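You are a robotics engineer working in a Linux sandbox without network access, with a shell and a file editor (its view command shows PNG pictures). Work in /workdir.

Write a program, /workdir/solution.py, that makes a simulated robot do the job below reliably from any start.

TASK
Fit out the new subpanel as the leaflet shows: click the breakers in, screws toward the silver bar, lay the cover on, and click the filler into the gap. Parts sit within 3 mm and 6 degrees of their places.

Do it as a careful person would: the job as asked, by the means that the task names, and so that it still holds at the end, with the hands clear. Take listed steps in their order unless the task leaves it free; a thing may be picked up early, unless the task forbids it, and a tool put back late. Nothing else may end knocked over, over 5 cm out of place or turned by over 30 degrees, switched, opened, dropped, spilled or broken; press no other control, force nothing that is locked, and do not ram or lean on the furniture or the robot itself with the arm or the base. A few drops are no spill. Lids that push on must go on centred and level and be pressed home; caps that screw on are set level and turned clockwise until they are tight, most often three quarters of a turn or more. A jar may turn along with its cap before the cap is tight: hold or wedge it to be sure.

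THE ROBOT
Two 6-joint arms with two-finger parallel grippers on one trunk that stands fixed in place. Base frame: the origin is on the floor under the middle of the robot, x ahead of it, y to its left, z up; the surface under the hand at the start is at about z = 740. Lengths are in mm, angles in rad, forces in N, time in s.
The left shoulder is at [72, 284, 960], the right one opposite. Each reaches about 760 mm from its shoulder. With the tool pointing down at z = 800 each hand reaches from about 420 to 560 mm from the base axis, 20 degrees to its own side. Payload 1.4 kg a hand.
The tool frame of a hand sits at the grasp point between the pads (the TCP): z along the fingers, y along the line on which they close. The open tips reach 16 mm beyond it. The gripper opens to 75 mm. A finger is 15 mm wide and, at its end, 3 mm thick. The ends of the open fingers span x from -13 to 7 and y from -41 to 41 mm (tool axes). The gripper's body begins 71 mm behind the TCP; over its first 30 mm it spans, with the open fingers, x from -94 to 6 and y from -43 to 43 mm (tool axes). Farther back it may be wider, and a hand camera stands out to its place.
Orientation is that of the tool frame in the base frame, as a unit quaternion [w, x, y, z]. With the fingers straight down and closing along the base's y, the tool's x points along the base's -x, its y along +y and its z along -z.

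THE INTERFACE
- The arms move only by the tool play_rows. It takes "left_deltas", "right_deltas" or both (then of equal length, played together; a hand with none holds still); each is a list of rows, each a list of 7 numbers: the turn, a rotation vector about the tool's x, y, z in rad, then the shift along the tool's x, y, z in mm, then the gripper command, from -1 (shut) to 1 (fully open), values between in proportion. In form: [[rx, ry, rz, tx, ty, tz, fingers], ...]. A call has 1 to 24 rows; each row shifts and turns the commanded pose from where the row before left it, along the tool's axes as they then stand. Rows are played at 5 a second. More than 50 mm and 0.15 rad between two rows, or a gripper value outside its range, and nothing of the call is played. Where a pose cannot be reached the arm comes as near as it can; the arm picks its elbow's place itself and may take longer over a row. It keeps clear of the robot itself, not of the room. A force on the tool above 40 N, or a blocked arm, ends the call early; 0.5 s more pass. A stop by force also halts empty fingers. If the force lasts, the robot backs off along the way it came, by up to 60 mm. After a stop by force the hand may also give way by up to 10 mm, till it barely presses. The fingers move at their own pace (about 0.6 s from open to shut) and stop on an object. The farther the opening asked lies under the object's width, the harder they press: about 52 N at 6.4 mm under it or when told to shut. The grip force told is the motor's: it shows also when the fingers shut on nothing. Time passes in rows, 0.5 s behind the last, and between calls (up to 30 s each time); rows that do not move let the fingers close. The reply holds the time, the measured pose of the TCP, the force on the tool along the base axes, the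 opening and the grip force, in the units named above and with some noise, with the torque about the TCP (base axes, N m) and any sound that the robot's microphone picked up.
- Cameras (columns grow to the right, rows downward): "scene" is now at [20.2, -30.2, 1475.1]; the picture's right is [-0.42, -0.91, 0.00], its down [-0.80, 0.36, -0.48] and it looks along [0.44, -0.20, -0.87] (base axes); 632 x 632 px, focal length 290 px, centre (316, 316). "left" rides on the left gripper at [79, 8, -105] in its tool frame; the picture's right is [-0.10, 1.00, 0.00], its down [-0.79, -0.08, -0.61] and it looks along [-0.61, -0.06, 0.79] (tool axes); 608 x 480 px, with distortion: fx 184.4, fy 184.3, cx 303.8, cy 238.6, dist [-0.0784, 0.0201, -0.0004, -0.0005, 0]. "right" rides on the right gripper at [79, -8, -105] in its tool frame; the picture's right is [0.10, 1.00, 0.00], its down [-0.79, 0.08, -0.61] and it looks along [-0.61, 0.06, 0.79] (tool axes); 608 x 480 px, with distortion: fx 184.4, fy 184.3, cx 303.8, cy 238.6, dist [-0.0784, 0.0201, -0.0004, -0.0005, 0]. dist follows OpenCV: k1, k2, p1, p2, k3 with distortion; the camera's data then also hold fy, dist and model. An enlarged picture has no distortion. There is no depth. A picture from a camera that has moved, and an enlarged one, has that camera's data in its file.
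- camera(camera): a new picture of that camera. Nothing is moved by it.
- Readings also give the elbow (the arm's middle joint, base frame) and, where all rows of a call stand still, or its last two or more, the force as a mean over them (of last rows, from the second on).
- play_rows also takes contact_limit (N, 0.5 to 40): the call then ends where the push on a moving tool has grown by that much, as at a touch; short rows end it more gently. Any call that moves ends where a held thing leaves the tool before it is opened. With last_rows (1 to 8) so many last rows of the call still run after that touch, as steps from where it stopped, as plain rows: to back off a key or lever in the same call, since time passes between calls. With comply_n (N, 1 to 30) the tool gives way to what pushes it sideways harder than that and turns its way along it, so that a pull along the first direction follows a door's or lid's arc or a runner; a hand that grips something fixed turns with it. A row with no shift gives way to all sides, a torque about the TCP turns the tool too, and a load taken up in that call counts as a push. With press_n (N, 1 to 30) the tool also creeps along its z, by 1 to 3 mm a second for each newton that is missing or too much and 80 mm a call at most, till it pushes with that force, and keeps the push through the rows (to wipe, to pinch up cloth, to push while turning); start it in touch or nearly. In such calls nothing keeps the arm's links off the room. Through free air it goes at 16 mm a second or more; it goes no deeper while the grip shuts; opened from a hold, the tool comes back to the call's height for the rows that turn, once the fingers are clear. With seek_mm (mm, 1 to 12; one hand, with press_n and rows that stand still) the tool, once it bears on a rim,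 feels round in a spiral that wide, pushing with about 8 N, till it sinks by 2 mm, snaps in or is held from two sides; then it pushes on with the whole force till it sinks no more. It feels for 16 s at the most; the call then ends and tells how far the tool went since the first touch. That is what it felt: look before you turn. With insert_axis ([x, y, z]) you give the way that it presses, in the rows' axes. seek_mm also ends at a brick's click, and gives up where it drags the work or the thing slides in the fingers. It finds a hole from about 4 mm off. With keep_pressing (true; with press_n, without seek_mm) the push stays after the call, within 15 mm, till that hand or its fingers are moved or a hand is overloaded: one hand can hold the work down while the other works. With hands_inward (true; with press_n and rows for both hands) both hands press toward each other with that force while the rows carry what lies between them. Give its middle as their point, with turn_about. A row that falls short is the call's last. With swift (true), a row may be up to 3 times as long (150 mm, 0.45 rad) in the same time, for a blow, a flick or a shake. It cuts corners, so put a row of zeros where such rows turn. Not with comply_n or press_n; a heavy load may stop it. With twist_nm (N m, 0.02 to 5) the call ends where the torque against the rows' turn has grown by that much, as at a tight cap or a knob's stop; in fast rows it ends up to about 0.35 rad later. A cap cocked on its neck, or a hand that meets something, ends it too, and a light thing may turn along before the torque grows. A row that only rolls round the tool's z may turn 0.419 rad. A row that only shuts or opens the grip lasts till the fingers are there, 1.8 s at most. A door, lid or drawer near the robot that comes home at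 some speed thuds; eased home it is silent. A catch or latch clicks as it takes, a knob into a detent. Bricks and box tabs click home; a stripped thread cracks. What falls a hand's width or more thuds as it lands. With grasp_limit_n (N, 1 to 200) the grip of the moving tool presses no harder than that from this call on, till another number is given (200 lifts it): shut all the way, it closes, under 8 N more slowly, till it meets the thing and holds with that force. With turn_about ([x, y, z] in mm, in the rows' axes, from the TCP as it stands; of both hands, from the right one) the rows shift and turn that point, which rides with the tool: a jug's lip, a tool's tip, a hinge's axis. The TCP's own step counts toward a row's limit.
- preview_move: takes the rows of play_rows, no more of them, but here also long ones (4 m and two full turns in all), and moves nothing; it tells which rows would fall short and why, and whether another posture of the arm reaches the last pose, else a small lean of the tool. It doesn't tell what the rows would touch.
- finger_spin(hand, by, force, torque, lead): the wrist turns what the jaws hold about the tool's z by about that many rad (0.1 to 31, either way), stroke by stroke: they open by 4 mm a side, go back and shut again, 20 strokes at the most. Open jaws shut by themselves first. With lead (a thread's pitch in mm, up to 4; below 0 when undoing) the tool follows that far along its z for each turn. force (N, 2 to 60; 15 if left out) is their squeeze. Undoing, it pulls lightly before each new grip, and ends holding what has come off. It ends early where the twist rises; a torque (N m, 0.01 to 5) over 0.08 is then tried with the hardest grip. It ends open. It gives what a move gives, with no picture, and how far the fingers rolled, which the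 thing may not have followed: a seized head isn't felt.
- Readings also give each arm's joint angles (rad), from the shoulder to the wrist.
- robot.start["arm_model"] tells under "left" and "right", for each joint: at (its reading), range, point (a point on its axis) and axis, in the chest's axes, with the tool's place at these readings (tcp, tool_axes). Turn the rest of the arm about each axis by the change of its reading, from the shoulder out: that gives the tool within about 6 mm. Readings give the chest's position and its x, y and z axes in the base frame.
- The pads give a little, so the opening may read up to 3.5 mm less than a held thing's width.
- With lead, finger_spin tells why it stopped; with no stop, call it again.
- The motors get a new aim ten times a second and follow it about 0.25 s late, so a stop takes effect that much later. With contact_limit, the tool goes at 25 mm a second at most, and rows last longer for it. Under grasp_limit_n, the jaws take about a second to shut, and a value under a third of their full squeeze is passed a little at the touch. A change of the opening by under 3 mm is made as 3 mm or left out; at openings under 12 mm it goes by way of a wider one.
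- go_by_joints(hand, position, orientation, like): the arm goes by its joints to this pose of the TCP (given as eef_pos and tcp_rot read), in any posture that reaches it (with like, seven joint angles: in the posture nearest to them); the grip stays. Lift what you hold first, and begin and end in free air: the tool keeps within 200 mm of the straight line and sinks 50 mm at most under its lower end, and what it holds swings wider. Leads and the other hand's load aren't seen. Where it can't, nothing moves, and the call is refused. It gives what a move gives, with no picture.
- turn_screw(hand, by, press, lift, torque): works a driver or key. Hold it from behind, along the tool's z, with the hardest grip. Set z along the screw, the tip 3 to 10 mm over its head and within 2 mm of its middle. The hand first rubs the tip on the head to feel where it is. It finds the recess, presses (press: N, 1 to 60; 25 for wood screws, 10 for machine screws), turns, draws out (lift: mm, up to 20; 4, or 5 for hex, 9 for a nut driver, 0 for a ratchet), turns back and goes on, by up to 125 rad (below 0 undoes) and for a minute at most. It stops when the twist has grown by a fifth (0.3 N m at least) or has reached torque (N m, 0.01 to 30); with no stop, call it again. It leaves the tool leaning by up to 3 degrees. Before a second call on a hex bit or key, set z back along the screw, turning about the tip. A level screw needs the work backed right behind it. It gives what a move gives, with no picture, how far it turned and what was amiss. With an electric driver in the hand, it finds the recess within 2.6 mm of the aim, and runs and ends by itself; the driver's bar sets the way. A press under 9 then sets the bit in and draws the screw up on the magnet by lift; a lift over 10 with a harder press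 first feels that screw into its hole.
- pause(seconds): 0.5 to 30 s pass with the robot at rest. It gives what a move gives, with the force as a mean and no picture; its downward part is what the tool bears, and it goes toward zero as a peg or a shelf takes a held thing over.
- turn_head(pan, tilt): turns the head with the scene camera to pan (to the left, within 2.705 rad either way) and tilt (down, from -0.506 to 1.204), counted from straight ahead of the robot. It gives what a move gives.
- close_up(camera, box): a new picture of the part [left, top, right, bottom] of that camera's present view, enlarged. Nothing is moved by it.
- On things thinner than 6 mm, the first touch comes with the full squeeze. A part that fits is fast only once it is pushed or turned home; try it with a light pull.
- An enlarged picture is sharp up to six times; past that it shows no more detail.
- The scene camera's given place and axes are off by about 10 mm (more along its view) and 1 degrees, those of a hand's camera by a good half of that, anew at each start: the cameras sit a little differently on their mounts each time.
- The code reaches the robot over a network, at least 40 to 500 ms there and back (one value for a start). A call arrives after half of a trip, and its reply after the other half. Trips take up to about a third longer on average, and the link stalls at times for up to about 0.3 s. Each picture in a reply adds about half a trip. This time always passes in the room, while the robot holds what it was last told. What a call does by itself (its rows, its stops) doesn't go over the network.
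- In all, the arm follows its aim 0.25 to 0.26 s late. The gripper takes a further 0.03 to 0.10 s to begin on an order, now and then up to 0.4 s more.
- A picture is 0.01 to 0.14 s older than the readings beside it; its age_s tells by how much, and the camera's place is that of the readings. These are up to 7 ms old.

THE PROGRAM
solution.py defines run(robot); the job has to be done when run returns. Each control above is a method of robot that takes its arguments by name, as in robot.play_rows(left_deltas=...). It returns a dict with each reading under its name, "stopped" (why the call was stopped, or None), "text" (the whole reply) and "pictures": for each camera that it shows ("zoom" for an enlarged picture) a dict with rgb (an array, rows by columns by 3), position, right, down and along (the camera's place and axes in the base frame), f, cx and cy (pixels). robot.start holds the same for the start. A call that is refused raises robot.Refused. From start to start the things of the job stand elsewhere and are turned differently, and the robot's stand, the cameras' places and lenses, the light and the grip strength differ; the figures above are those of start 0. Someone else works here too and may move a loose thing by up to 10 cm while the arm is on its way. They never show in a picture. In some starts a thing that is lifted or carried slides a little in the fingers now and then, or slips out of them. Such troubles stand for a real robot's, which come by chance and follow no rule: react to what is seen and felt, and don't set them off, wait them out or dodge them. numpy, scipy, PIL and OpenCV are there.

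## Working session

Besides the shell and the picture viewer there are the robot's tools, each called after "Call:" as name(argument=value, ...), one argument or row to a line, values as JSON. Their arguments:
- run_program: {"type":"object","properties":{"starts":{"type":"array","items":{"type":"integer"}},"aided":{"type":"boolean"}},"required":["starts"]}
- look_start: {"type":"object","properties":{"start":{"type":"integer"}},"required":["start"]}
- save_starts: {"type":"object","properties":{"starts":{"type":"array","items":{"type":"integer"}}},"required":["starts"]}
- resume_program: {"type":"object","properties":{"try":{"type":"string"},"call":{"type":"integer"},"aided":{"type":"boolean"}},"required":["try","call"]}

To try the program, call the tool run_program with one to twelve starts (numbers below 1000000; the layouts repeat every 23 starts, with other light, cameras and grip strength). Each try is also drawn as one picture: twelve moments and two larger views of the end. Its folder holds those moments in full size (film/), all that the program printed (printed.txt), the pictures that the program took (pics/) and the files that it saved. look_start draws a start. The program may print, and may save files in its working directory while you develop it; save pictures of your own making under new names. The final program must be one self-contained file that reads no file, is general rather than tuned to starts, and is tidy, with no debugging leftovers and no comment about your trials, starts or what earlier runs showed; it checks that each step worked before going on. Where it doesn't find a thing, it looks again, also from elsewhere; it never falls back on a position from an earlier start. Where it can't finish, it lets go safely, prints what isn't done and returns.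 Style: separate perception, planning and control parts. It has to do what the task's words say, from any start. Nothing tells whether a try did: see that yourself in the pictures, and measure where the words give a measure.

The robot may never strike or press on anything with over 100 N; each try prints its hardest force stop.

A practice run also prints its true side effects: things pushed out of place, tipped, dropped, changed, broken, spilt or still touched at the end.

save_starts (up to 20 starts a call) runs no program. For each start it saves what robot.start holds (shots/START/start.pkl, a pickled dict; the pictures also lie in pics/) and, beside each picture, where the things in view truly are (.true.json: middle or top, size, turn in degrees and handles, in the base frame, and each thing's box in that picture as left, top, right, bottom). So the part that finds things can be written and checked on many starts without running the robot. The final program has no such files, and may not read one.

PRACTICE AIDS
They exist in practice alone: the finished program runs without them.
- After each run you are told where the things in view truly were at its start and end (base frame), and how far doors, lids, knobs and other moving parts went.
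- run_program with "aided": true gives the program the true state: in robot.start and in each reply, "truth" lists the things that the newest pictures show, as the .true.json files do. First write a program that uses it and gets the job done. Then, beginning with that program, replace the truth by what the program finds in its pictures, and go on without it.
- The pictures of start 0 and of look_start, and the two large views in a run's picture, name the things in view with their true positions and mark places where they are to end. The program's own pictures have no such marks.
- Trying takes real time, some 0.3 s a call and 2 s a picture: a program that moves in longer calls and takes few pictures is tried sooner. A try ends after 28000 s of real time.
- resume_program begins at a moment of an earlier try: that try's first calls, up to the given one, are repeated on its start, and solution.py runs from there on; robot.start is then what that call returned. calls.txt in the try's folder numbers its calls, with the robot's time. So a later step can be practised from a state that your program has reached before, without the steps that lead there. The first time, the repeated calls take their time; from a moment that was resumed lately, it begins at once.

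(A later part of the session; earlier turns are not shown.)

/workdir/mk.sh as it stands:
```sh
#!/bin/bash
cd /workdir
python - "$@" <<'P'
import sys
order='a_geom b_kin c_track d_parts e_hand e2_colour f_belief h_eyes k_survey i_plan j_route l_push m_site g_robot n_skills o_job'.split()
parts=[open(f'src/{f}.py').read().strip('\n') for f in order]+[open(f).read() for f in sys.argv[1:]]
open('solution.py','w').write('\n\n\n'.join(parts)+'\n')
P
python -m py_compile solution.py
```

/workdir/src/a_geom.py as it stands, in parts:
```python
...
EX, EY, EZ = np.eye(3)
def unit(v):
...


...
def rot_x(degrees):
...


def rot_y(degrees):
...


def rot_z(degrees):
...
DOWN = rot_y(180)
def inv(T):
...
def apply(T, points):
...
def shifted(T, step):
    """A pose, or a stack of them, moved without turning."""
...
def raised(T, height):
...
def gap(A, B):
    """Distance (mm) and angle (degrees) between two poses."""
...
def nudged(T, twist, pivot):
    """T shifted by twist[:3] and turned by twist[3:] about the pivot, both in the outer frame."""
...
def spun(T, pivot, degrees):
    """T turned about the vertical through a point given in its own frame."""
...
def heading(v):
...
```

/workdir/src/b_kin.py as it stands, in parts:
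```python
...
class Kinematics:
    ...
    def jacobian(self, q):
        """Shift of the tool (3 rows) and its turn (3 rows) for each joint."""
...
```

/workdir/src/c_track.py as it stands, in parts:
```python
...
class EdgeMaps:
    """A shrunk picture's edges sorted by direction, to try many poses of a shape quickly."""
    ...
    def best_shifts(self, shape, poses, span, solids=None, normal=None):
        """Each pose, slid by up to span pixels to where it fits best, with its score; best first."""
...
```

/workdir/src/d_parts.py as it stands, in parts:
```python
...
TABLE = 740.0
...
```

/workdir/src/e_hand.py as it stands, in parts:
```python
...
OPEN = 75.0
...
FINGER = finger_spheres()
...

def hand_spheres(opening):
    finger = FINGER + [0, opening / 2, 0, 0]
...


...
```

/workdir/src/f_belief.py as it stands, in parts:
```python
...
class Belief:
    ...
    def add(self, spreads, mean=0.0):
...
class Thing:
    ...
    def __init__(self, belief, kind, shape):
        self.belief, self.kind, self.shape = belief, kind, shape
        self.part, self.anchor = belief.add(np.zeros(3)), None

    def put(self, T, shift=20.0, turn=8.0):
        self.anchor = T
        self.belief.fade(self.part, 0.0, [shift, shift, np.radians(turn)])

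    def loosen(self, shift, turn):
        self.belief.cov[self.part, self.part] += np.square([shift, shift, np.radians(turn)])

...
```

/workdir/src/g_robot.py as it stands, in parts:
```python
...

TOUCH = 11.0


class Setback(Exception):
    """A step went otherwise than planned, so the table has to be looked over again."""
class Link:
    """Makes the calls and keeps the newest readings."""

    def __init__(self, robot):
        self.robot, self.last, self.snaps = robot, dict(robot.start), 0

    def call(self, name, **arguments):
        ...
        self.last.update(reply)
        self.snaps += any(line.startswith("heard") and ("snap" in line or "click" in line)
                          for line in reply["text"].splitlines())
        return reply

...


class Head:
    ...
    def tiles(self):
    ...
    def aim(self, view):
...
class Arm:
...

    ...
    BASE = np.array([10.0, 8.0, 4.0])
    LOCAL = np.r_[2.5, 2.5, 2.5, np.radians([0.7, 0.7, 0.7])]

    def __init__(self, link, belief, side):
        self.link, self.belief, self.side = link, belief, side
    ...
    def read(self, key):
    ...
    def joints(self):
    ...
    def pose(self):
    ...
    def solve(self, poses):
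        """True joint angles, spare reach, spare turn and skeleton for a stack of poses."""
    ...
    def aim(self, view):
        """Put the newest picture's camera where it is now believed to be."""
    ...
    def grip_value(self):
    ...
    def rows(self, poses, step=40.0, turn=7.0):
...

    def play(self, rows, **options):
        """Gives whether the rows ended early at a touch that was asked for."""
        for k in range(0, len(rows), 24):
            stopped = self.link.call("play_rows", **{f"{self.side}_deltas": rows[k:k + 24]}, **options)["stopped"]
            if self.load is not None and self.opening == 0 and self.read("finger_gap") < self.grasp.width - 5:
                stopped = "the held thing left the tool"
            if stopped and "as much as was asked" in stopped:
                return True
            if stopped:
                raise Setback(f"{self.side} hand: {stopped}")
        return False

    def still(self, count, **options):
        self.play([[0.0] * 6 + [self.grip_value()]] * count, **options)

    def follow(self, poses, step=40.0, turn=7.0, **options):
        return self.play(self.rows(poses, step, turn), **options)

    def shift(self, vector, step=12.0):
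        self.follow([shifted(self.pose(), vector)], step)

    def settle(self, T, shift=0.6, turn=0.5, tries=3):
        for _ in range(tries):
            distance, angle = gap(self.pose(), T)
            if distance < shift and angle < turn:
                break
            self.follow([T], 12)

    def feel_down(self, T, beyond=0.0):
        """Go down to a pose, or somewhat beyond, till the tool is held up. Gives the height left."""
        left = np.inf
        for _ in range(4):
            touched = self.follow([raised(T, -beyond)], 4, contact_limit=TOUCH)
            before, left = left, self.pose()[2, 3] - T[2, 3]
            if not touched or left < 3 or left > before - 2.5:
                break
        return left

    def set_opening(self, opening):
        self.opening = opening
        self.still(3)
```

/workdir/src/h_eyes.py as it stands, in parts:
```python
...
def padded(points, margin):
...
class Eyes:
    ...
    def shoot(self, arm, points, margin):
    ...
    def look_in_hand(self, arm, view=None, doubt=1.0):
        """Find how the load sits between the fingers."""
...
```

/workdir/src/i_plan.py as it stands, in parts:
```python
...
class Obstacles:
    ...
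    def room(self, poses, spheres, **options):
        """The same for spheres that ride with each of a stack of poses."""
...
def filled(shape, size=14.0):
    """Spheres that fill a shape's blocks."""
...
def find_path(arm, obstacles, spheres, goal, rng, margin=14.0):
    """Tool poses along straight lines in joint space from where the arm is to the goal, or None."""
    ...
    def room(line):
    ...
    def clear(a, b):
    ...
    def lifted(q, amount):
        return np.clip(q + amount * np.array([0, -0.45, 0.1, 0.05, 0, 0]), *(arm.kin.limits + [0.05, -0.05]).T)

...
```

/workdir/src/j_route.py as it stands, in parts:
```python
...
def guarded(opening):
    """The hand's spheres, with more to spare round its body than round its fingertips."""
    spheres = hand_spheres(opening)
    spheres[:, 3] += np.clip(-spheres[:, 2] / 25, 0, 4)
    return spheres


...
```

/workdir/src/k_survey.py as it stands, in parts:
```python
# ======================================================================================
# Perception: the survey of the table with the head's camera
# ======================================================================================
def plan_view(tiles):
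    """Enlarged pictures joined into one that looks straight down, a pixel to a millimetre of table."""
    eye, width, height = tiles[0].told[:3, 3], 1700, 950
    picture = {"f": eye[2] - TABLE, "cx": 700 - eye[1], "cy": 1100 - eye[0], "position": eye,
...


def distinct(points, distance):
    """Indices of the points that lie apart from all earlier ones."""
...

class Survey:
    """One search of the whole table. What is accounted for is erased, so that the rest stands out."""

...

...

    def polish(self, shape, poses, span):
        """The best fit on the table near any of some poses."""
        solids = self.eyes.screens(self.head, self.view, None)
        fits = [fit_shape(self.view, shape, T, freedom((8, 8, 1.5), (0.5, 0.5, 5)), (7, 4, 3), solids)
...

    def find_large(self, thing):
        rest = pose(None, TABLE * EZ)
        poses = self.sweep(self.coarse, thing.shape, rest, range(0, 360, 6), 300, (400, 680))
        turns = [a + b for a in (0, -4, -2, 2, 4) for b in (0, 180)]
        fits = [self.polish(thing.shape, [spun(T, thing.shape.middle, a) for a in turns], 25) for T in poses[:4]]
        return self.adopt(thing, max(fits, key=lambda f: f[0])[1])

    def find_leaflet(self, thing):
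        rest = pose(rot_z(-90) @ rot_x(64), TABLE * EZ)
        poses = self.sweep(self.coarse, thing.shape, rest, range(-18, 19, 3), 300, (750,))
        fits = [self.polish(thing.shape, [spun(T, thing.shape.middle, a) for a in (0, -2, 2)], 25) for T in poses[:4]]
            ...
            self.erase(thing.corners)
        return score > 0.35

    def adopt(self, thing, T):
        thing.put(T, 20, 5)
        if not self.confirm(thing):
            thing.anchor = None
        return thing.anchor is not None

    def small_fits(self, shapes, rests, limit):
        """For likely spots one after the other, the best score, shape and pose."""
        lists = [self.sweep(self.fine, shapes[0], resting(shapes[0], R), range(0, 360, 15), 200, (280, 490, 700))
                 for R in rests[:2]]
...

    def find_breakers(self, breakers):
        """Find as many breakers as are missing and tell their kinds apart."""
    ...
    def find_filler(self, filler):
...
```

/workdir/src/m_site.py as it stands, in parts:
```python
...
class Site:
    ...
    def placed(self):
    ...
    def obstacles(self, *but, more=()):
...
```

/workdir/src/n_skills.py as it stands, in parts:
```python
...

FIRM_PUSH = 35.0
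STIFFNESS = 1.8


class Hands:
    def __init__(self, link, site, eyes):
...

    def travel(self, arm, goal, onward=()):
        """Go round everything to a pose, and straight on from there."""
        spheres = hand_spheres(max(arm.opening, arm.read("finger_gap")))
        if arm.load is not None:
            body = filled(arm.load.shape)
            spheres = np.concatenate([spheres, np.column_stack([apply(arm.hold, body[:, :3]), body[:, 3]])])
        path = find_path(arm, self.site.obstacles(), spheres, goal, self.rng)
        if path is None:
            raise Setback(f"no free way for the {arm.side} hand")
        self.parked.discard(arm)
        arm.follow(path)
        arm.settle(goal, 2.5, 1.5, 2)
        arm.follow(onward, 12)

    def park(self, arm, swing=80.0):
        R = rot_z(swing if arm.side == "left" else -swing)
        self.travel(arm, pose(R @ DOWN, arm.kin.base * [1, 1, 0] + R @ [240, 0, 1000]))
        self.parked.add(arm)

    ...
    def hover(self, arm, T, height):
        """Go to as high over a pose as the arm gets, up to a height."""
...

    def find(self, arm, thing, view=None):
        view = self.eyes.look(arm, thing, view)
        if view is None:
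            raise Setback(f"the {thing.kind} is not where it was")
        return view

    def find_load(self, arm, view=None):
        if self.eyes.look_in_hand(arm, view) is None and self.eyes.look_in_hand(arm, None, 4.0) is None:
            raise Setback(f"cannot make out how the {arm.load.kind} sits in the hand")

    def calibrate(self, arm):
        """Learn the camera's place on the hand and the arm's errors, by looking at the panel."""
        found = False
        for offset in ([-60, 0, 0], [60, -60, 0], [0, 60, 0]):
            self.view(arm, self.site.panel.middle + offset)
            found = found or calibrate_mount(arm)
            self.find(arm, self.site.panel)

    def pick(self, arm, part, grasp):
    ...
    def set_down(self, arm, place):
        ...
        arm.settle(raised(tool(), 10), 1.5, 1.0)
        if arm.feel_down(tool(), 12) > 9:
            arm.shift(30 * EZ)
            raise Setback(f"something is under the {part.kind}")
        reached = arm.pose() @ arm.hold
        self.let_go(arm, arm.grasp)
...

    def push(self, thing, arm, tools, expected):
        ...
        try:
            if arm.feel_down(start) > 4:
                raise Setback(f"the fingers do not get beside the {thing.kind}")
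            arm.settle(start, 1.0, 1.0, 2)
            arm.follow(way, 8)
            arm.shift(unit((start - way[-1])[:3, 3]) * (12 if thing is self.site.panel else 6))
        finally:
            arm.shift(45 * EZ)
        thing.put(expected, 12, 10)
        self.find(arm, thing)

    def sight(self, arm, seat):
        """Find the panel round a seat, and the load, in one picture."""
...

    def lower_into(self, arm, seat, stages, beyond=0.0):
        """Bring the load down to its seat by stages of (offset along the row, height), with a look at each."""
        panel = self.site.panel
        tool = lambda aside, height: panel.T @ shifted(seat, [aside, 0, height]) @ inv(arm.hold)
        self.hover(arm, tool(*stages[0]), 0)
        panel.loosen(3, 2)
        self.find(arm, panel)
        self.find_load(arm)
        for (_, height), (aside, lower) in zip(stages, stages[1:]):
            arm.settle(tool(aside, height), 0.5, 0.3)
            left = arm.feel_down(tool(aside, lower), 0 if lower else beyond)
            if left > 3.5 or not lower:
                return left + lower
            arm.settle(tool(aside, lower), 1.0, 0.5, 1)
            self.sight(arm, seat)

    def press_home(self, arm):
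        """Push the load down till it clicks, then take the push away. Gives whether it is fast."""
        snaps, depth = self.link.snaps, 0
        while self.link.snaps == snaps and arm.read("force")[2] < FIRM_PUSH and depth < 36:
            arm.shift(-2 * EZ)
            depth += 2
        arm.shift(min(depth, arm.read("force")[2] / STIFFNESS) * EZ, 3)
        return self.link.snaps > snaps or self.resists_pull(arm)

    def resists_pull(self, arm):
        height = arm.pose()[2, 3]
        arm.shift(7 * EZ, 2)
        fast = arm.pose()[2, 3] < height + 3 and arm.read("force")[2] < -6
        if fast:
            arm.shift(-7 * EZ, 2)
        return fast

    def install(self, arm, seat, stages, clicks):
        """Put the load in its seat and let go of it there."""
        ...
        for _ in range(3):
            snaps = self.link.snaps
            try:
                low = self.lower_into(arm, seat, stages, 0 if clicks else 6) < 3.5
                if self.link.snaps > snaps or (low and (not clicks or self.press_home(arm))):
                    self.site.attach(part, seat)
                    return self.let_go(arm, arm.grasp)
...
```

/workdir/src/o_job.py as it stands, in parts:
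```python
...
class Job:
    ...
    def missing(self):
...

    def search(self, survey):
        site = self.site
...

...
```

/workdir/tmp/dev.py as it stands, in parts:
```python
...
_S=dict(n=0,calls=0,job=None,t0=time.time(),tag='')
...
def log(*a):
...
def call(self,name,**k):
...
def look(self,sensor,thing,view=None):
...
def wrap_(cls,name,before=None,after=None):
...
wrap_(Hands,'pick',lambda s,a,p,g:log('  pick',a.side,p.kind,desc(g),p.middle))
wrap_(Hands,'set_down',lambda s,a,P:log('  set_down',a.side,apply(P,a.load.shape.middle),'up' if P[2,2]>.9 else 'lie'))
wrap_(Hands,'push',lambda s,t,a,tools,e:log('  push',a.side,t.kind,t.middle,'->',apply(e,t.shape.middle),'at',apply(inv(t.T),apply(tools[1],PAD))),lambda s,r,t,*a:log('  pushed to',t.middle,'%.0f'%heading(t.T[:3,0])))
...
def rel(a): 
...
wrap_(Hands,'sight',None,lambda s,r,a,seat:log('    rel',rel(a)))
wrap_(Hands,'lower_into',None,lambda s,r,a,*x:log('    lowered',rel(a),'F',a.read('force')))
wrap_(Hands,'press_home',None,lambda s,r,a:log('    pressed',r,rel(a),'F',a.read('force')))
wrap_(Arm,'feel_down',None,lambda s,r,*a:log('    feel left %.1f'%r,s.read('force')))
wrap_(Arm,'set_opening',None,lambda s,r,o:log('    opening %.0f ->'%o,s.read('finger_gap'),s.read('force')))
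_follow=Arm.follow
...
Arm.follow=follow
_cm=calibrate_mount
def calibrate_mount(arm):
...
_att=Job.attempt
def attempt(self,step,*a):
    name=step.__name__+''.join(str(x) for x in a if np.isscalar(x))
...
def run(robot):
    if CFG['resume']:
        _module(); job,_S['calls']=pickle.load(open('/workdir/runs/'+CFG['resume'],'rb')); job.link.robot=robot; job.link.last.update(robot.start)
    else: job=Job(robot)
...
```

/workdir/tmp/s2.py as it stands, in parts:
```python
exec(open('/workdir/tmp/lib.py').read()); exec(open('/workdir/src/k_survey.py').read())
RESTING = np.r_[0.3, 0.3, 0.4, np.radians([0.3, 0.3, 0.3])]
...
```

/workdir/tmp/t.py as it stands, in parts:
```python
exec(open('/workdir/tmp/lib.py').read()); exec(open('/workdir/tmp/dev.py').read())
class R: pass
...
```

```bash
cd /workdir; python - <<'E'
def sub(p,a,b,n=1):
    s=open(p).read(); assert a in s,(p,a); open(p,'w').write(s.replace(a,b) if n==0 else s.replace(a,b,n))
p='src/g_robot.py'
sub(p,'''TOUCH = 11.0


''','')
sub(p,'''    """Makes the calls and keeps the newest readings."""''','''    """Makes the calls, keeps the newest readings and counts the catches heard to take and to let go."""''')
sub(p,'''self.robot, self.last, self.snaps = robot, dict(robot.start), 0''','''self.robot, self.last, self.clicks = robot, dict(robot.start), 0''')
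sub(p,'''        self.snaps += any(line.startswith("heard") and ("snap" in line or "click" in line)
                          for line in reply["text"].splitlines())
''','''        heard = " ".join(line for line in reply["text"].splitlines() if line.startswith("heard"))
        self.clicks += heard.count("snap") - heard.count("pop")
''')
sub(p,'''    LOCAL = np.r_[2.5, 2.5, 2.5, np.radians([0.7, 0.7, 0.7])]
''','''    LOCAL = np.r_[2.5, 2.5, 2.5, np.radians([0.7, 0.7, 0.7])]
    SOFTNESS = np.array([3.5, 3.3, 2.2, 30, 28, 80]) * 1e-6
''')
s=open(p).read(); i=s.index('    def play(self, rows')
s=s[:i]+'''    def play(self, rows, **options):
        for k in range(0, len(rows), 24):
            stopped = self.link.call("play_rows", **{f"{self.side}_deltas": rows[k:k + 24]}, **options)["stopped"]
            if self.load is not None and ("left the tool" in str(stopped) or self.read("finger_gap") < self.grasp.width - 5):
                lost, self.load = self.load, None
                lost.lose(self.pose()[:3, 3])
                raise Setback(f"the {lost.kind} slipped out of the fingers")
            if stopped and "as much as was asked" in stopped:
                return
            if stopped:
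                raise Setback(f"the {self.side} arm was held up")

    def still(self, count):
        self.play([[0.0] * 6 + [self.grip_value()]] * count)

    def follow(self, poses, step=40.0, turn=7.0, **options):
        self.play(self.rows(poses, step, turn), **options)

    def shift(self, vector, step=12.0):
        self.follow([shifted(self.pose(), vector)], step)

    def settle(self, T, shift=0.6, turn=0.5, tries=3):
        for _ in range(tries):
            distance, angle = gap(self.pose(), T)
            if distance < shift and angle < turn:
                break
            self.follow([T], 12)

    def feel_down(self, T, near=6.0, beyond=0.0):
        """Go down to a pose, the last part in short steps, till the tool is held up. Gives the height left."""
        height = lambda: self.pose()[2, 3] - T[2, 3]
        free = np.clip(self.read("force")[2], -2, 1)
        if height() > near + 4:
            self.follow([raised(T, near)], 5, contact_limit=22)
        for _ in range(30):
            if self.read("force")[2] > free + 7.5 or height() < 1 - beyond:
                break
            self.follow([raised(T, max(height() - 3.5, -beyond))])
        return height()

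    def bear(self, force):
        """Change the command toward a push straight down through the load, and no other force or torque."""
        T, J = self.pose(), self.kin.jacobian(self.joints())
        lever = np.zeros(3) if self.load is None else T[:3, :3] @ apply(self.hold, self.load.shape.middle)
        wanted = force * np.r_[EZ, np.cross(lever, EZ)]
        felt = np.r_[self.read("force"), 1000 * np.array(self.read("wrist_torque"))]
        self.follow([nudged(T, 0.8 * J @ (self.SOFTNESS * (J.T @ (felt - wanted))), T[:3, 3])], 15, 3)

    def set_opening(self, opening):
        self.opening = opening
        self.still(3)
'''
open(p,'w').write(s)

p='src/f_belief.py'
sub(p,'''self.part, self.anchor = belief.add(np.zeros(3)), None
''','''self.part, self.anchor, self.lost_near = belief.add(np.zeros(3)), None, None
''')
sub(p,'''        self.anchor = T
''','''        self.anchor, self.lost_near = T, None
''')
sub(p,'''    def loosen(self''','''    def lose(self, near):
        self.anchor, self.lost_near = None, near

    def loosen(self''')

p='src/i_plan.py'
sub(p,'arm.kin.limits + [0.05, -0.05]','arm.kin.limits + [0.25, -0.25]')

p='src/j_route.py'
sub(p,'''    """The hand's spheres, with more to spare round its body than round its fingertips."""
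    spheres = hand_spheres(opening)
    spheres[:, 3] += np.clip(-spheres[:, 2] / 25, 0, 4)
    return spheres
''','''    """The hand's spheres, with more to spare round its body than round its fingertips, and its camera's sight."""
    spheres = hand_spheres(opening)
    spheres[:, 3] += np.clip(-spheres[:, 2] / 25, 0, 4)
    return np.concatenate([spheres, SIGHT_LINE])
''')
p='src/e_hand.py'
sub(p,'''def hand_spheres''','''SIGHT_LINE = np.linspace([64, 0, -80, 9], [19, 0, -13, 3], 8)


def hand_spheres''')
sub(p,'''float)


SIGHT''','''float)
SIGHT''')

p='src/k_survey.py'
sub(p,'tiles[0].told[:3, 3]','tiles[0].T[:3, 3]')
s=open(p).read(); i=s.index('class Survey:'); j=s.index('    def polish')
s=s[:i]+'''def cells(xs, ys):
    return list(itertools.product(xs, ys))


class Survey:
    """One search of a plan view. What is accounted for is erased, so that the rest stands out."""

    UPRIGHT, ON_SIDE, ON_END = np.eye(3), rot_y(90), rot_x(90)

    def __init__(self, eyes, sensor, picture, plan, small_cells, span):
        self.eyes, self.sensor, self.picture, self.view = eyes, sensor, picture, plan
        self.coarse, self.fine = EdgeMaps(plan, 5), EdgeMaps(plan, 3)
        self.small_cells, self.span = small_cells, span

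    @classmethod
    def of_table(cls, eyes, head, arms):
        plan = plan_view(head.tiles())
        head.aim(plan)
        survey = cls(eyes, head, plan, plan, cells((280, 490, 700), range(-800, 600, 200)), 120)
        for arm in arms:
            survey.erase(padded(apply(arm.pose(), hand_spheres(OPEN)[:, :3]), 45))
        return survey

    @classmethod
    def of_spot(cls, eyes, arm, point):
        picture, steps = eyes.shoot(arm, point[None], 190), np.array([-100, 0, 100])
        survey = cls(eyes, arm, picture, plan_view([picture]), cells(point[0] + steps, point[1] + steps), 60)
        for side in np.split(apply(picture.tool, hand_spheres(arm.read("finger_gap"))[:2 * len(FINGER), :3]), 2):
            survey.erase(padded(side, 8))
        for thing in eyes.things:
            if thing.anchor is not None:
                survey.erase(padded(thing.corners, 2))
        return survey

    def erase(self, points):
        self.coarse.erase(points)
        self.fine.erase(points)

    def screens(self):
        return self.eyes.screens(self.sensor, self.picture, None)

    def confirm(self, thing):
        """Whether a thing is where it is believed to be."""
        if self.eyes.look(self.sensor, thing, self.picture) is None:
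            return False
        self.erase(padded(thing.corners, 0 if isinstance(thing, Breaker) else 3))
        return True

    def sweep(self, maps, shape, rest, headings, centres, span):
        """Likely poses of a shape round some spots of the table, best first."""
        found = []
        for x, y in centres:
            poses = [shifted(spun(rest, shape.middle, h), [x, y, 0]) for h in headings]
            found += maps.best_shifts(shape, poses, span, None, EZ)[:5]
        poses = [T for _, T in sorted(found, key=lambda f: -f[0])]
        return [poses[k] for k in distinct([apply(T, shape.middle) for T in poses], 30)]

'''+s[j:]
s=s.replace('self.eyes.screens(self.head, self.view, None)','self.screens()')
s=s.replace('range(0, 360, 6), 300, (400, 680))','range(0, 360, 6), cells((400, 680), range(-800, 600, 300)), 180)')
s=s.replace('range(-18, 19, 3), 300, (750,))','range(-18, 19, 3), cells([750], range(-800, 600, 300)), 180)')
s=s.replace('range(0, 360, 15), 200, (280, 490, 700))','range(0, 360, 15), self.small_cells, self.span)')
s=s.replace('''        thing.put(T, 20, 5)
        if not self.confirm(thing):
            thing.anchor = None
        return thing.anchor is not None
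''','''        near = thing.lost_near
        thing.put(T, 20, 5)
        if not self.confirm(thing):
            thing.lose(near)
''').replace('return self.adopt(','self.adopt(').replace('''        return score > 0.35
''','')
s+='''
    def find_small(self, things):
        breakers = [t for t in things if isinstance(t, Breaker)]
        if breakers:
            self.find_breakers(breakers)
        for thing in things:
            if thing.kind == "filler":
                self.find_filler(thing)
'''
open(p,'w').write(s)
sub('src/k_survey.py',"# Perception: the survey of the table with the head's camera","# Perception: searching the table")

p='src/n_skills.py'
sub(p,'''FIRM_PUSH = 35.0
STIFFNESS = 1.8


''','')
s=open(p).read()
def method(s,name,new):
    i=s.index('    def '+name+'('); j=s.find('\n    def ',i+5); j=len(s) if j<0 else j
    return s[:i]+new+s[j:]
s=method(s,'travel','''    def travel(self, arm, goal, onward=()):
        """Go round everything to a pose, and straight on from there."""
        spheres = hand_spheres(max(arm.opening, arm.read("finger_gap")))
        if arm.load is not None:
            body = filled(arm.load.shape)
            spheres = np.concatenate([spheres, np.column_stack([apply(arm.hold, body[:, :3]), body[:, 3]])])
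        self.parked.discard(arm)
        for _ in range(3):
            path = find_path(arm, self.site.obstacles(), spheres, goal, self.rng)
            if path is None:
                break
            for k in range(0, len(path), 12):
                arm.follow(path[k:k + 12])
            if gap(arm.pose(), goal)[0] < 20:
                arm.settle(goal, 2.5, 1.5, 2)
                return arm.follow(onward, 12)
        raise Setback(f"no free way for the {arm.side} hand")
''')
s=method(s,'view','''    def view(self, arm, point):
        """Go to where the hand's camera has a point of the table in sight, clear of the fingers."""
        turns = [rot_z(heading(point - arm.kin.base)) @ rot_y(-tilt) @ DOWN for tilt in range(0, 61, 10)]
        poses = np.array([pose(R, point - R @ (arm.mount[:3, 3] + distance * unit([-0.15, 0, 1])))
                          for distance in range(320, 900, 60) for R in turns])
        _, reach, turn, _ = arm.solve(poses)
        good = (reach > 10) & (turn > 0.25) & (self.site.obstacles().room(poses, hand_spheres(OPEN), cap=60) > 50)
        if not good.any():
            raise Setback(f"the {arm.side} hand gets no view of the table")
        arm.opening = OPEN
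        self.hover(arm, poses[good.argmax()], 0)
''')
s=method(s,'find','''    def find(self, arm, thing, view=None):
        view = self.eyes.look(arm, thing, view)
        if view is None:
            if thing is not self.site.panel and thing is not self.site.cover:
                thing.lose(thing.middle)
            raise Setback(f"the {thing.kind} is not where it was")
        return view
''')
s=method(s,'find_load','''    def find_load(self, arm, view=None):
        if self.eyes.look_in_hand(arm, view) is None:
            arm.still(3)
            if self.eyes.look_in_hand(arm, None, 4.0) is None:
                raise Setback(f"cannot make out how the {arm.load.kind} sits in the hand")
''')
s=method(s,'calibrate','''    def calibrate(self, arm):
        """Learn the camera's place on the hand and the arm's errors, by looking at the panel."""
        found = False
        for offset in ([-80, 60, 0], [40, -60, 0]):
            self.view(arm, self.site.panel.middle + offset)
            found = found or calibrate_mount(arm)
            self.find(arm, self.site.panel)
''')
s=s.replace('''        if arm.feel_down(tool(), 12) > 9:
            arm.shift(30 * EZ)
            raise Setback(f"something is under the {part.kind}")
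''','''        if arm.feel_down(tool(), 4, 12) > 9:
            arm.shift(30 * EZ)
            raise Setback(f"something is under the {part.kind}")
        arm.bear(1.5)
''')
s=s.replace('''            if arm.feel_down(start) > 4:
                raise Setback(f"the fingers do not get beside the {thing.kind}")
            arm.settle(start, 1.0, 1.0, 2)
            arm.follow(way, 8)
            arm.shift(unit((start - way[-1])[:3, 3]) * (12 if thing is self.site.panel else 6))
        finally:
            arm.shift(45 * EZ)
        thing.put(expected, 12, 10)
''','''            if arm.feel_down(start, 10) > 4:
                raise Setback(f"the fingers do not get beside the {thing.kind}")
            for part in np.array_split(way, -(-len(way) // 3)):
                arm.follow(part, 8)
            arm.settle(way[-1], 2.0, 2.0)
            arm.bear(0)
            arm.bear(0)
            arm.shift(5 * unit((start - way[-1])[:3, 3]))
        finally:
            arm.shift(45 * EZ)
        thing.put(expected, 14, 10)
''')
s=method(s,'lower_into','''    def lower_into(self, arm, seat, stages, beyond=0.0):
        """Bring the load down by stages of (offset along the row, height), with a look at each. Gives the height left."""
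        panel = self.site.panel
        tool = lambda aside, height: panel.T @ shifted(seat, [aside, 0, height]) @ inv(arm.hold)
        self.hover(arm, tool(*stages[0]), 0)
        panel.loosen(3, 2)
        self.find(arm, panel)
        self.find_load(arm)
        for (_, height), (aside, lower) in zip(stages, stages[1:]):
            arm.settle(tool(aside, height), 0.5, 0.3)
            left = arm.feel_down(tool(aside, lower), *((0, 0) if lower else (height, beyond)))
            if left > 3.5 or not lower:
                return left + lower
            arm.settle(tool(aside, lower), 1.0, 0.5, 1)
            self.sight(arm, seat)
''')
s=method(s,'press_home','''    def press_home(self, arm):
        """Push the load down till it clicks, then take the push away. Gives whether it is fast."""
        clicks = self.link.clicks
        for force in [*np.arange(6, 37, 2.5), 36, 36]:
            if self.link.clicks > clicks:
                break
            arm.bear(force)
        arm.bear(0)
        arm.bear(0)
        return self.link.clicks > clicks or self.resists_pull(arm)
''')
s=method(s,'resists_pull','''    def resists_pull(self, arm):
        height = arm.pose()[2, 3]
        for _ in range(4):
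            arm.bear(-7)
            if arm.pose()[2, 3] > height + 4:
                return False
        arm.bear(0)
        return True
''')
s=s.replace('''            snaps = self.link.snaps
            try:
                low = self.lower_into(arm, seat, stages, 0 if clicks else 6) < 3.5
                if self.link.snaps > snaps or (low and (not clicks or self.press_home(arm))):
''','''            before = self.link.clicks
            try:
                left = self.lower_into(arm, seat, stages, 0 if clicks else 6)
                arm.bear(1.5)
                if self.link.clicks > before or (left < 8 and self.press_home(arm) if clicks else left < 3):
''')
open(p,'w').write(s)

p='src/o_job.py'; s=open(p).read()
i=s.index('    def search(self'); j=s.index('    def attempt(')
s=s[:i]+'''    def look_near(self, point):
        """Search round a point of the table with a hand's camera."""
        point = np.r_[point[:2], TABLE]
        arm = min((a for a in self.arms if a.load is None), key=lambda a: np.linalg.norm(point - a.kin.base))
        self.hands.view(arm, point)
        Survey.of_spot(self.eyes, arm, point).find_small(self.missing())

    def look_round(self):
        """Take the hands out of the way and find out where everything is."""
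        site = self.site
        for arm in self.arms:
            if arm not in self.hands.parked:
                self.hands.park(arm)
        survey = Survey.of_table(self.eyes, self.head, self.arms)
        for thing in site.placed():
            thing.loosen(4, 3)
            if not survey.confirm(thing):
                thing.lose(thing.middle)
        if site.leaflet in self.missing():
            survey.find_leaflet(site.leaflet)
        for thing in (site.panel, site.cover):
            if thing in self.missing():
                survey.find_large(thing)
        if {site.leaflet, site.panel, site.cover} & {*self.missing()}:
            raise Setback("not found: " + ", ".join(t.kind for t in self.missing()))
        for thing in self.missing():
            if thing.anchor is None and thing.lost_near is not None:
                self.look_near(thing.lost_near)
        for thing in site.placed():
            survey.erase(thing.corners)
        survey.find_small(self.missing())
        self.stale = False

'''+s[j:]
open(p,'w').write(s)

p='tmp/dev.py'
sub(p,"wrap_(Arm,'set_opening'","""wrap_(Arm,'bear',None,lambda s,r,f:log('      bear %.1f'%f,s.read('force'),s.read('wrist_torque'),rel(s) if s.load is not None and 'seat' in _S else ''))
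wrap_(Job,'look_near',lambda s,p:log('  look_near',p))
wrap_(Arm,'set_opening'""")
sub(p,"job.link.last.update(robot.start)","job.link.last.update(robot.start); job.link.clicks=getattr(job.link,'clicks',0); [setattr(t,'lost_near',getattr(t,'lost_near',None)) for t in job.site.things]; job.site.routers.clear()")
sub(p,"log('  set_down',","(_S.pop('seat',0),None)[1] or log('  set_down',")
E
echo "CFG.update(resume='020_start1/ck_fit_breaker10.pkl',stop='fit_breaker6')" > tmp/cfg.py; ./mk.sh tmp/dev.py tmp/cfg.py
```

```text
(no output)
```

Call:
resume_program(
  try="020_start1",
  call=224,
  aided=true,
)

```text
start 1: the program ran to its end; ended at 626 s after 273 calls; force stops 0; side effects: none; picture: runs/022_start1/film.png
truly, at the start (base frame, mm): new subpanel middle [586.0, -29.0, 774.0], turned 82.0 degrees; subpanel cover middle [743.0, 353.0, 750.0], turned -62.0 degrees; double breaker middle [358.0, 256.0, 765.0], turned -146.0 degrees; twenty amp breaker middle [486.0, 331.0, 752.0], turned 6.0 degrees; fifteen amp breaker middle [595.0, -497.0, 752.0], turned -126.0 degrees; ground fault breaker middle [414.0, 144.0, 752.0], turned -69.0 degrees; twenty amp breaker middle [378.0, 43.0, 752.0], turned 12.0 degrees; fifteen amp breaker middle [382.0, -92.0, 752.0], turned -11.0 degrees; fifteen amp breaker middle [456.0, -258.0, 752.0], turned 47.0 degrees; twenty amp breaker middle [405.0, -441.0, 752.0], turned 7.0 degrees; filler plate middle [557.0, -359.0, 750.0], turned 75.0 degrees
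truly, at the end (base frame, mm): new subpanel middle [538.0, -9.0, 774.0], turned 82.0 degrees; subpanel cover middle [743.0, 353.0, 750.0], turned -62.0 degrees; double breaker middle [358.0, 256.0, 765.0], turned -146.0 degrees; twenty amp breaker middle [486.0, 331.0, 752.0], turned 6.0 degrees; fifteen amp breaker middle [535.0, 81.0, 794.0], turned 82.0 degrees; ground fault breaker middle [309.0, -306.0, 778.0], turned 101.0 degrees; twenty amp breaker middle [539.0, 107.0, 794.0], turned 83.0 degrees; fifteen amp breaker middle [261.0, -165.0, 752.0], turned -132.0 degrees; fifteen amp breaker middle [532.0, 56.0, 794.0], turned 82.0 degrees; filler plate middle [557.0, -359.0, 750.0], turned 75.0 degrees; leaflet middle [844.0, -103.0, 873.0], turned -85.0 degrees
```

```bash
cd /workdir; ls; wc -l src/*.py; cat mk.sh; cat tmp/cfg.py; ls runs | tail -20
```

```text
__pycache__
lg.sh
m.py
mk.sh
mont.py
pics
runs
shots
solution.py
src
start0
tmp
   112 src/a_geom.py
    96 src/b_kin.py
   336 src/c_track.py
    84 src/d_parts.py
    54 src/e2_colour.py
    52 src/e_hand.py
    86 src/f_belief.py
   204 src/g_robot.py
    99 src/h_eyes.py
    78 src/i_plan.py
   179 src/j_route.py
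   171 src/k_survey.py
    96 src/l_push.py
   113 src/m_site.py
   214 src/n_skills.py
   158 src/o_job.py
  2132 total
#!/bin/bash
cd /workdir
python - "$@" <<'P'
import sys
order='a_geom b_kin c_track d_parts e_hand e2_colour f_belief h_eyes k_survey i_plan j_route l_push m_site g_robot n_skills o_job'.split()
parts=[open(f'src/{f}.py').read().strip('\n') for f in order]+[open(f).read() for f in sys.argv[1:]]
open('solution.py','w').write('\n\n\n'.join(parts)+'\n')
P
python -m py_compile solution.py
CFG.update(resume='020_start1/ck_fit_breaker10.pkl',stop='fit_breaker6')
017_start0
017_start1
017_start10
017_start11
017_start2
017_start3
017_start4
017_start5
017_start6
017_start7
017_start8
017_start9
018_start10
019_start10
020_start0
020_start1
020_start3
020_start5
021_start10
022_start1
```

```bash
cd /workdir; cat src/g_robot.py
```

```text
# ======================================================================================
# Control: the link to the robot and its arms
# ======================================================================================

class Setback(Exception):
    """A step went otherwise than planned, so the table has to be looked over again."""


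class Link:
    """Makes the calls, keeps the newest readings and counts the catches heard to take and to let go."""

    def __init__(self, robot):
        self.robot, self.last, self.clicks = robot, dict(robot.start), 0

    def call(self, name, **arguments):
        reply = getattr(self.robot, name)(**arguments)
        self.last.update(reply)
        heard = " ".join(line for line in reply["text"].splitlines() if line.startswith("heard"))
        self.clicks += heard.count("snap") - heard.count("pop")
        return reply

    def picture(self, camera, box=None):
        if box is None:
            return View(self.call("camera", camera=camera)["pictures"][camera])
        return View(self.call("close_up", camera=camera, box=[float(b) for b in box])["pictures"]["zoom"])


class Head:
    """The scene camera, whose true place is learnt along with the rest."""

    def __init__(self, link, belief):
        self.link, self.belief = link, belief
        self.part = belief.add(np.r_[10, 10, 14, np.radians([1, 1, 1])])

    def tiles(self):
        self.link.call("turn_head", pan=-0.15, tilt=0.95)
        return [self.link.picture("scene", [left, top, left + 170, top + 170])
                for top in (178, 332) for left in (0, 154, 308, 462)]

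    def aim(self, view):
        self.position = view.told[:3, 3]
        view.T = nudged(view.told, self.belief.mean[self.part], self.position)

    def errors(self, pivot):
        return transport(pivot - self.position)

    def screens(self, view, but):
        return NO_SOLIDS


class Arm:
    """One arm. Poses are true ones; the errors of its readings are learnt from its camera."""

    OFFSETS = np.radians([0.5, 0.5, 0.8, 2.2, 2.0, 2.0])
    SAG = np.radians([0, 0.5, 1.0, 4.0, 4.0, 0]) / 1000
    BASE = np.array([10.0, 8.0, 4.0])
    LOCAL = np.r_[2.5, 2.5, 2.5, np.radians([0.7, 0.7, 0.7])]
    SOFTNESS = np.array([3.5, 3.3, 2.2, 30, 28, 80]) * 1e-6

    def __init__(self, link, belief, side):
        self.link, self.belief, self.side = link, belief, side
        self.kin = Kinematics(link.last["arm_model"][side], np.array(link.last["chest position"]))
        self.lens = View(link.last["pictures"][side])
        self.mount_told = self.mount = inv(self.reading()) @ self.lens.told
        self.part = belief.add(np.r_[self.OFFSETS, self.SAG, self.BASE, self.LOCAL],
                               np.r_[np.zeros(6), self.SAG, np.zeros(9)])
        self.last_seen = self.joints()
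        self.opening, self.load, self.grasp, self.hold = OPEN, None, None, None

    def read(self, key):
        return self.link.last[f"{self.side}_{key}"]

    def reading(self):
        w, x, y, z = self.read("tcp_rot")
        return pose(Rotation.from_quat([x, y, z, w]).as_matrix(), self.read("eef_pos"))

    def joints(self):
        return np.array(self.read("joint angles"))[Kinematics.JOINTS]

    def error_matrix(self, q, T):
        """The tool's twist for each unknown: joint offsets, sag, the arm's place and a local rest."""
        J = self.kin.jacobian(q)
        lever = -(transport(T[:3, :3] @ [-38, 0, -120]) @ J)[2]
        return np.hstack([J, J * lever, np.eye(6, 3), np.eye(6) * self.memory(q)])

    def memory(self, q):
        return np.exp(-np.linalg.norm(q - self.last_seen))

    def errors(self, pivot):
        T = self.reading()
        return transport(pivot - T[:3, 3]) @ self.error_matrix(self.joints(), T)

    def corrected(self, T, q):
        return nudged(T, self.error_matrix(q, T) @ self.belief.mean[self.part], T[:3, 3])

    def pose(self):
        return self.corrected(self.reading(), self.joints())

    def order_for(self, T):
        """The reading at which the tool is truly at T."""
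        order = T
        for _ in range(3):
            order = T @ inv(self.corrected(order, self.kin.inverse(order[None])[0][0])) @ order
        return order

    def base_shift(self):
        return self.belief.mean[self.part[12:15]]

    def solve(self, poses):
        """True joint angles, spare reach, spare turn and skeleton for a stack of poses."""
        q, reach, skeleton = self.kin.inverse(shifted(poses, -self.base_shift()))
        turn = np.minimum(self.kin.spare_turn(q), self.kin.spare_turn(q - self.belief.mean[self.part[:6]]))
        return q, reach, turn, skeleton + self.base_shift()

    def place(self, q):
        return shifted(self.kin.forward(q), self.base_shift())

    def snapshot(self, box=None):
        view = self.link.picture(self.side, box)
        q = self.joints()
        self.belief.fade(self.part[15:], self.memory(q), self.LOCAL)
        self.last_seen = q
        view.tool_told = view.told @ inv(self.mount_told)
        self.aim(view)
        return view

    def aim(self, view):
        """Put the newest picture's camera where it is now believed to be."""
        view.tool = self.corrected(view.tool_told, self.last_seen)
        view.T = view.tool @ self.mount

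    def screens(self, view, but):
        """The solids of the hand and its load."""
        solids = moved_solids(hand_solids(self.read("finger_gap")), view.tool)
        if self.load is None or self.load is but:
            return solids
        return np.concatenate([solids, moved_solids(self.load.shape.solids, view.tool @ self.hold, 1.0)])

    def grip_value(self):
        return float(np.clip(2 * self.opening / OPEN - 1, -1, 1))

    def rows(self, poses, step=40.0, turn=7.0):
        rows, A = [], self.reading()
        for T in poses:
            start, goal = A, self.order_for(T)
            distance, angle = gap(start, goal)
            count = max(1, int(np.ceil(max(distance / step, angle / turn))))
            for k in range(count):
                B = blend(start, goal, (k + 1) / count)
                move, A = inv(A) @ B, B
                rows.append([*rotvec(move[:3, :3]).tolist(), *move[:3, 3].tolist(), self.grip_value()])
        return rows

    def play(self, rows, **options):
        for k in range(0, len(rows), 24):
            stopped = self.link.call("play_rows", **{f"{self.side}_deltas": rows[k:k + 24]}, **options)["stopped"]
            if self.load is not None and ("left the tool" in str(stopped) or self.read("finger_gap") < self.grasp.width - 5):
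                lost, self.load = self.load, None
                lost.lose(self.pose()[:3, 3])
                raise Setback(f"the {lost.kind} slipped out of the fingers")
            if stopped and "as much as was asked" in stopped:
                return
            if stopped:
                raise Setback(f"the {self.side} arm was held up")

    def still(self, count):
        self.play([[0.0] * 6 + [self.grip_value()]] * count)

    def follow(self, poses, step=40.0, turn=7.0, **options):
        self.play(self.rows(poses, step, turn), **options)

    def shift(self, vector, step=12.0):
        self.follow([shifted(self.pose(), vector)], step)

    def settle(self, T, shift=0.6, turn=0.5, tries=3):
        for _ in range(tries):
            distance, angle = gap(self.pose(), T)
            if distance < shift and angle < turn:
                break
            self.follow([T], 12)

    def feel_down(self, T, near=6.0, beyond=0.0):
        """Go down to a pose, the last part in short steps, till the tool is held up. Gives the height left."""
        height = lambda: self.pose()[2, 3] - T[2, 3]
        free = np.clip(self.read("force")[2], -2, 1)
        if height() > near + 4:
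            self.follow([raised(T, near)], 5, contact_limit=22)
        for _ in range(30):
            if self.read("force")[2] > free + 7.5 or height() < 1 - beyond:
                break
            self.follow([raised(T, max(height() - 3.5, -beyond))])
        return height()

    def bear(self, force):
        """Change the command toward a push straight down through the load, and no other force or torque."""
        T, J = self.pose(), self.kin.jacobian(self.joints())
        lever = np.zeros(3) if self.load is None else T[:3, :3] @ apply(self.hold, self.load.shape.middle)
        wanted = force * np.r_[EZ, np.cross(lever, EZ)]
        felt = np.r_[self.read("force"), 1000 * np.array(self.read("wrist_torque"))]
        self.follow([nudged(T, 0.8 * J @ (self.SOFTNESS * (J.T @ (felt - wanted))), T[:3, 3])], 15, 3)

    def set_opening(self, opening):
        self.opening = opening
        self.still(3)
```

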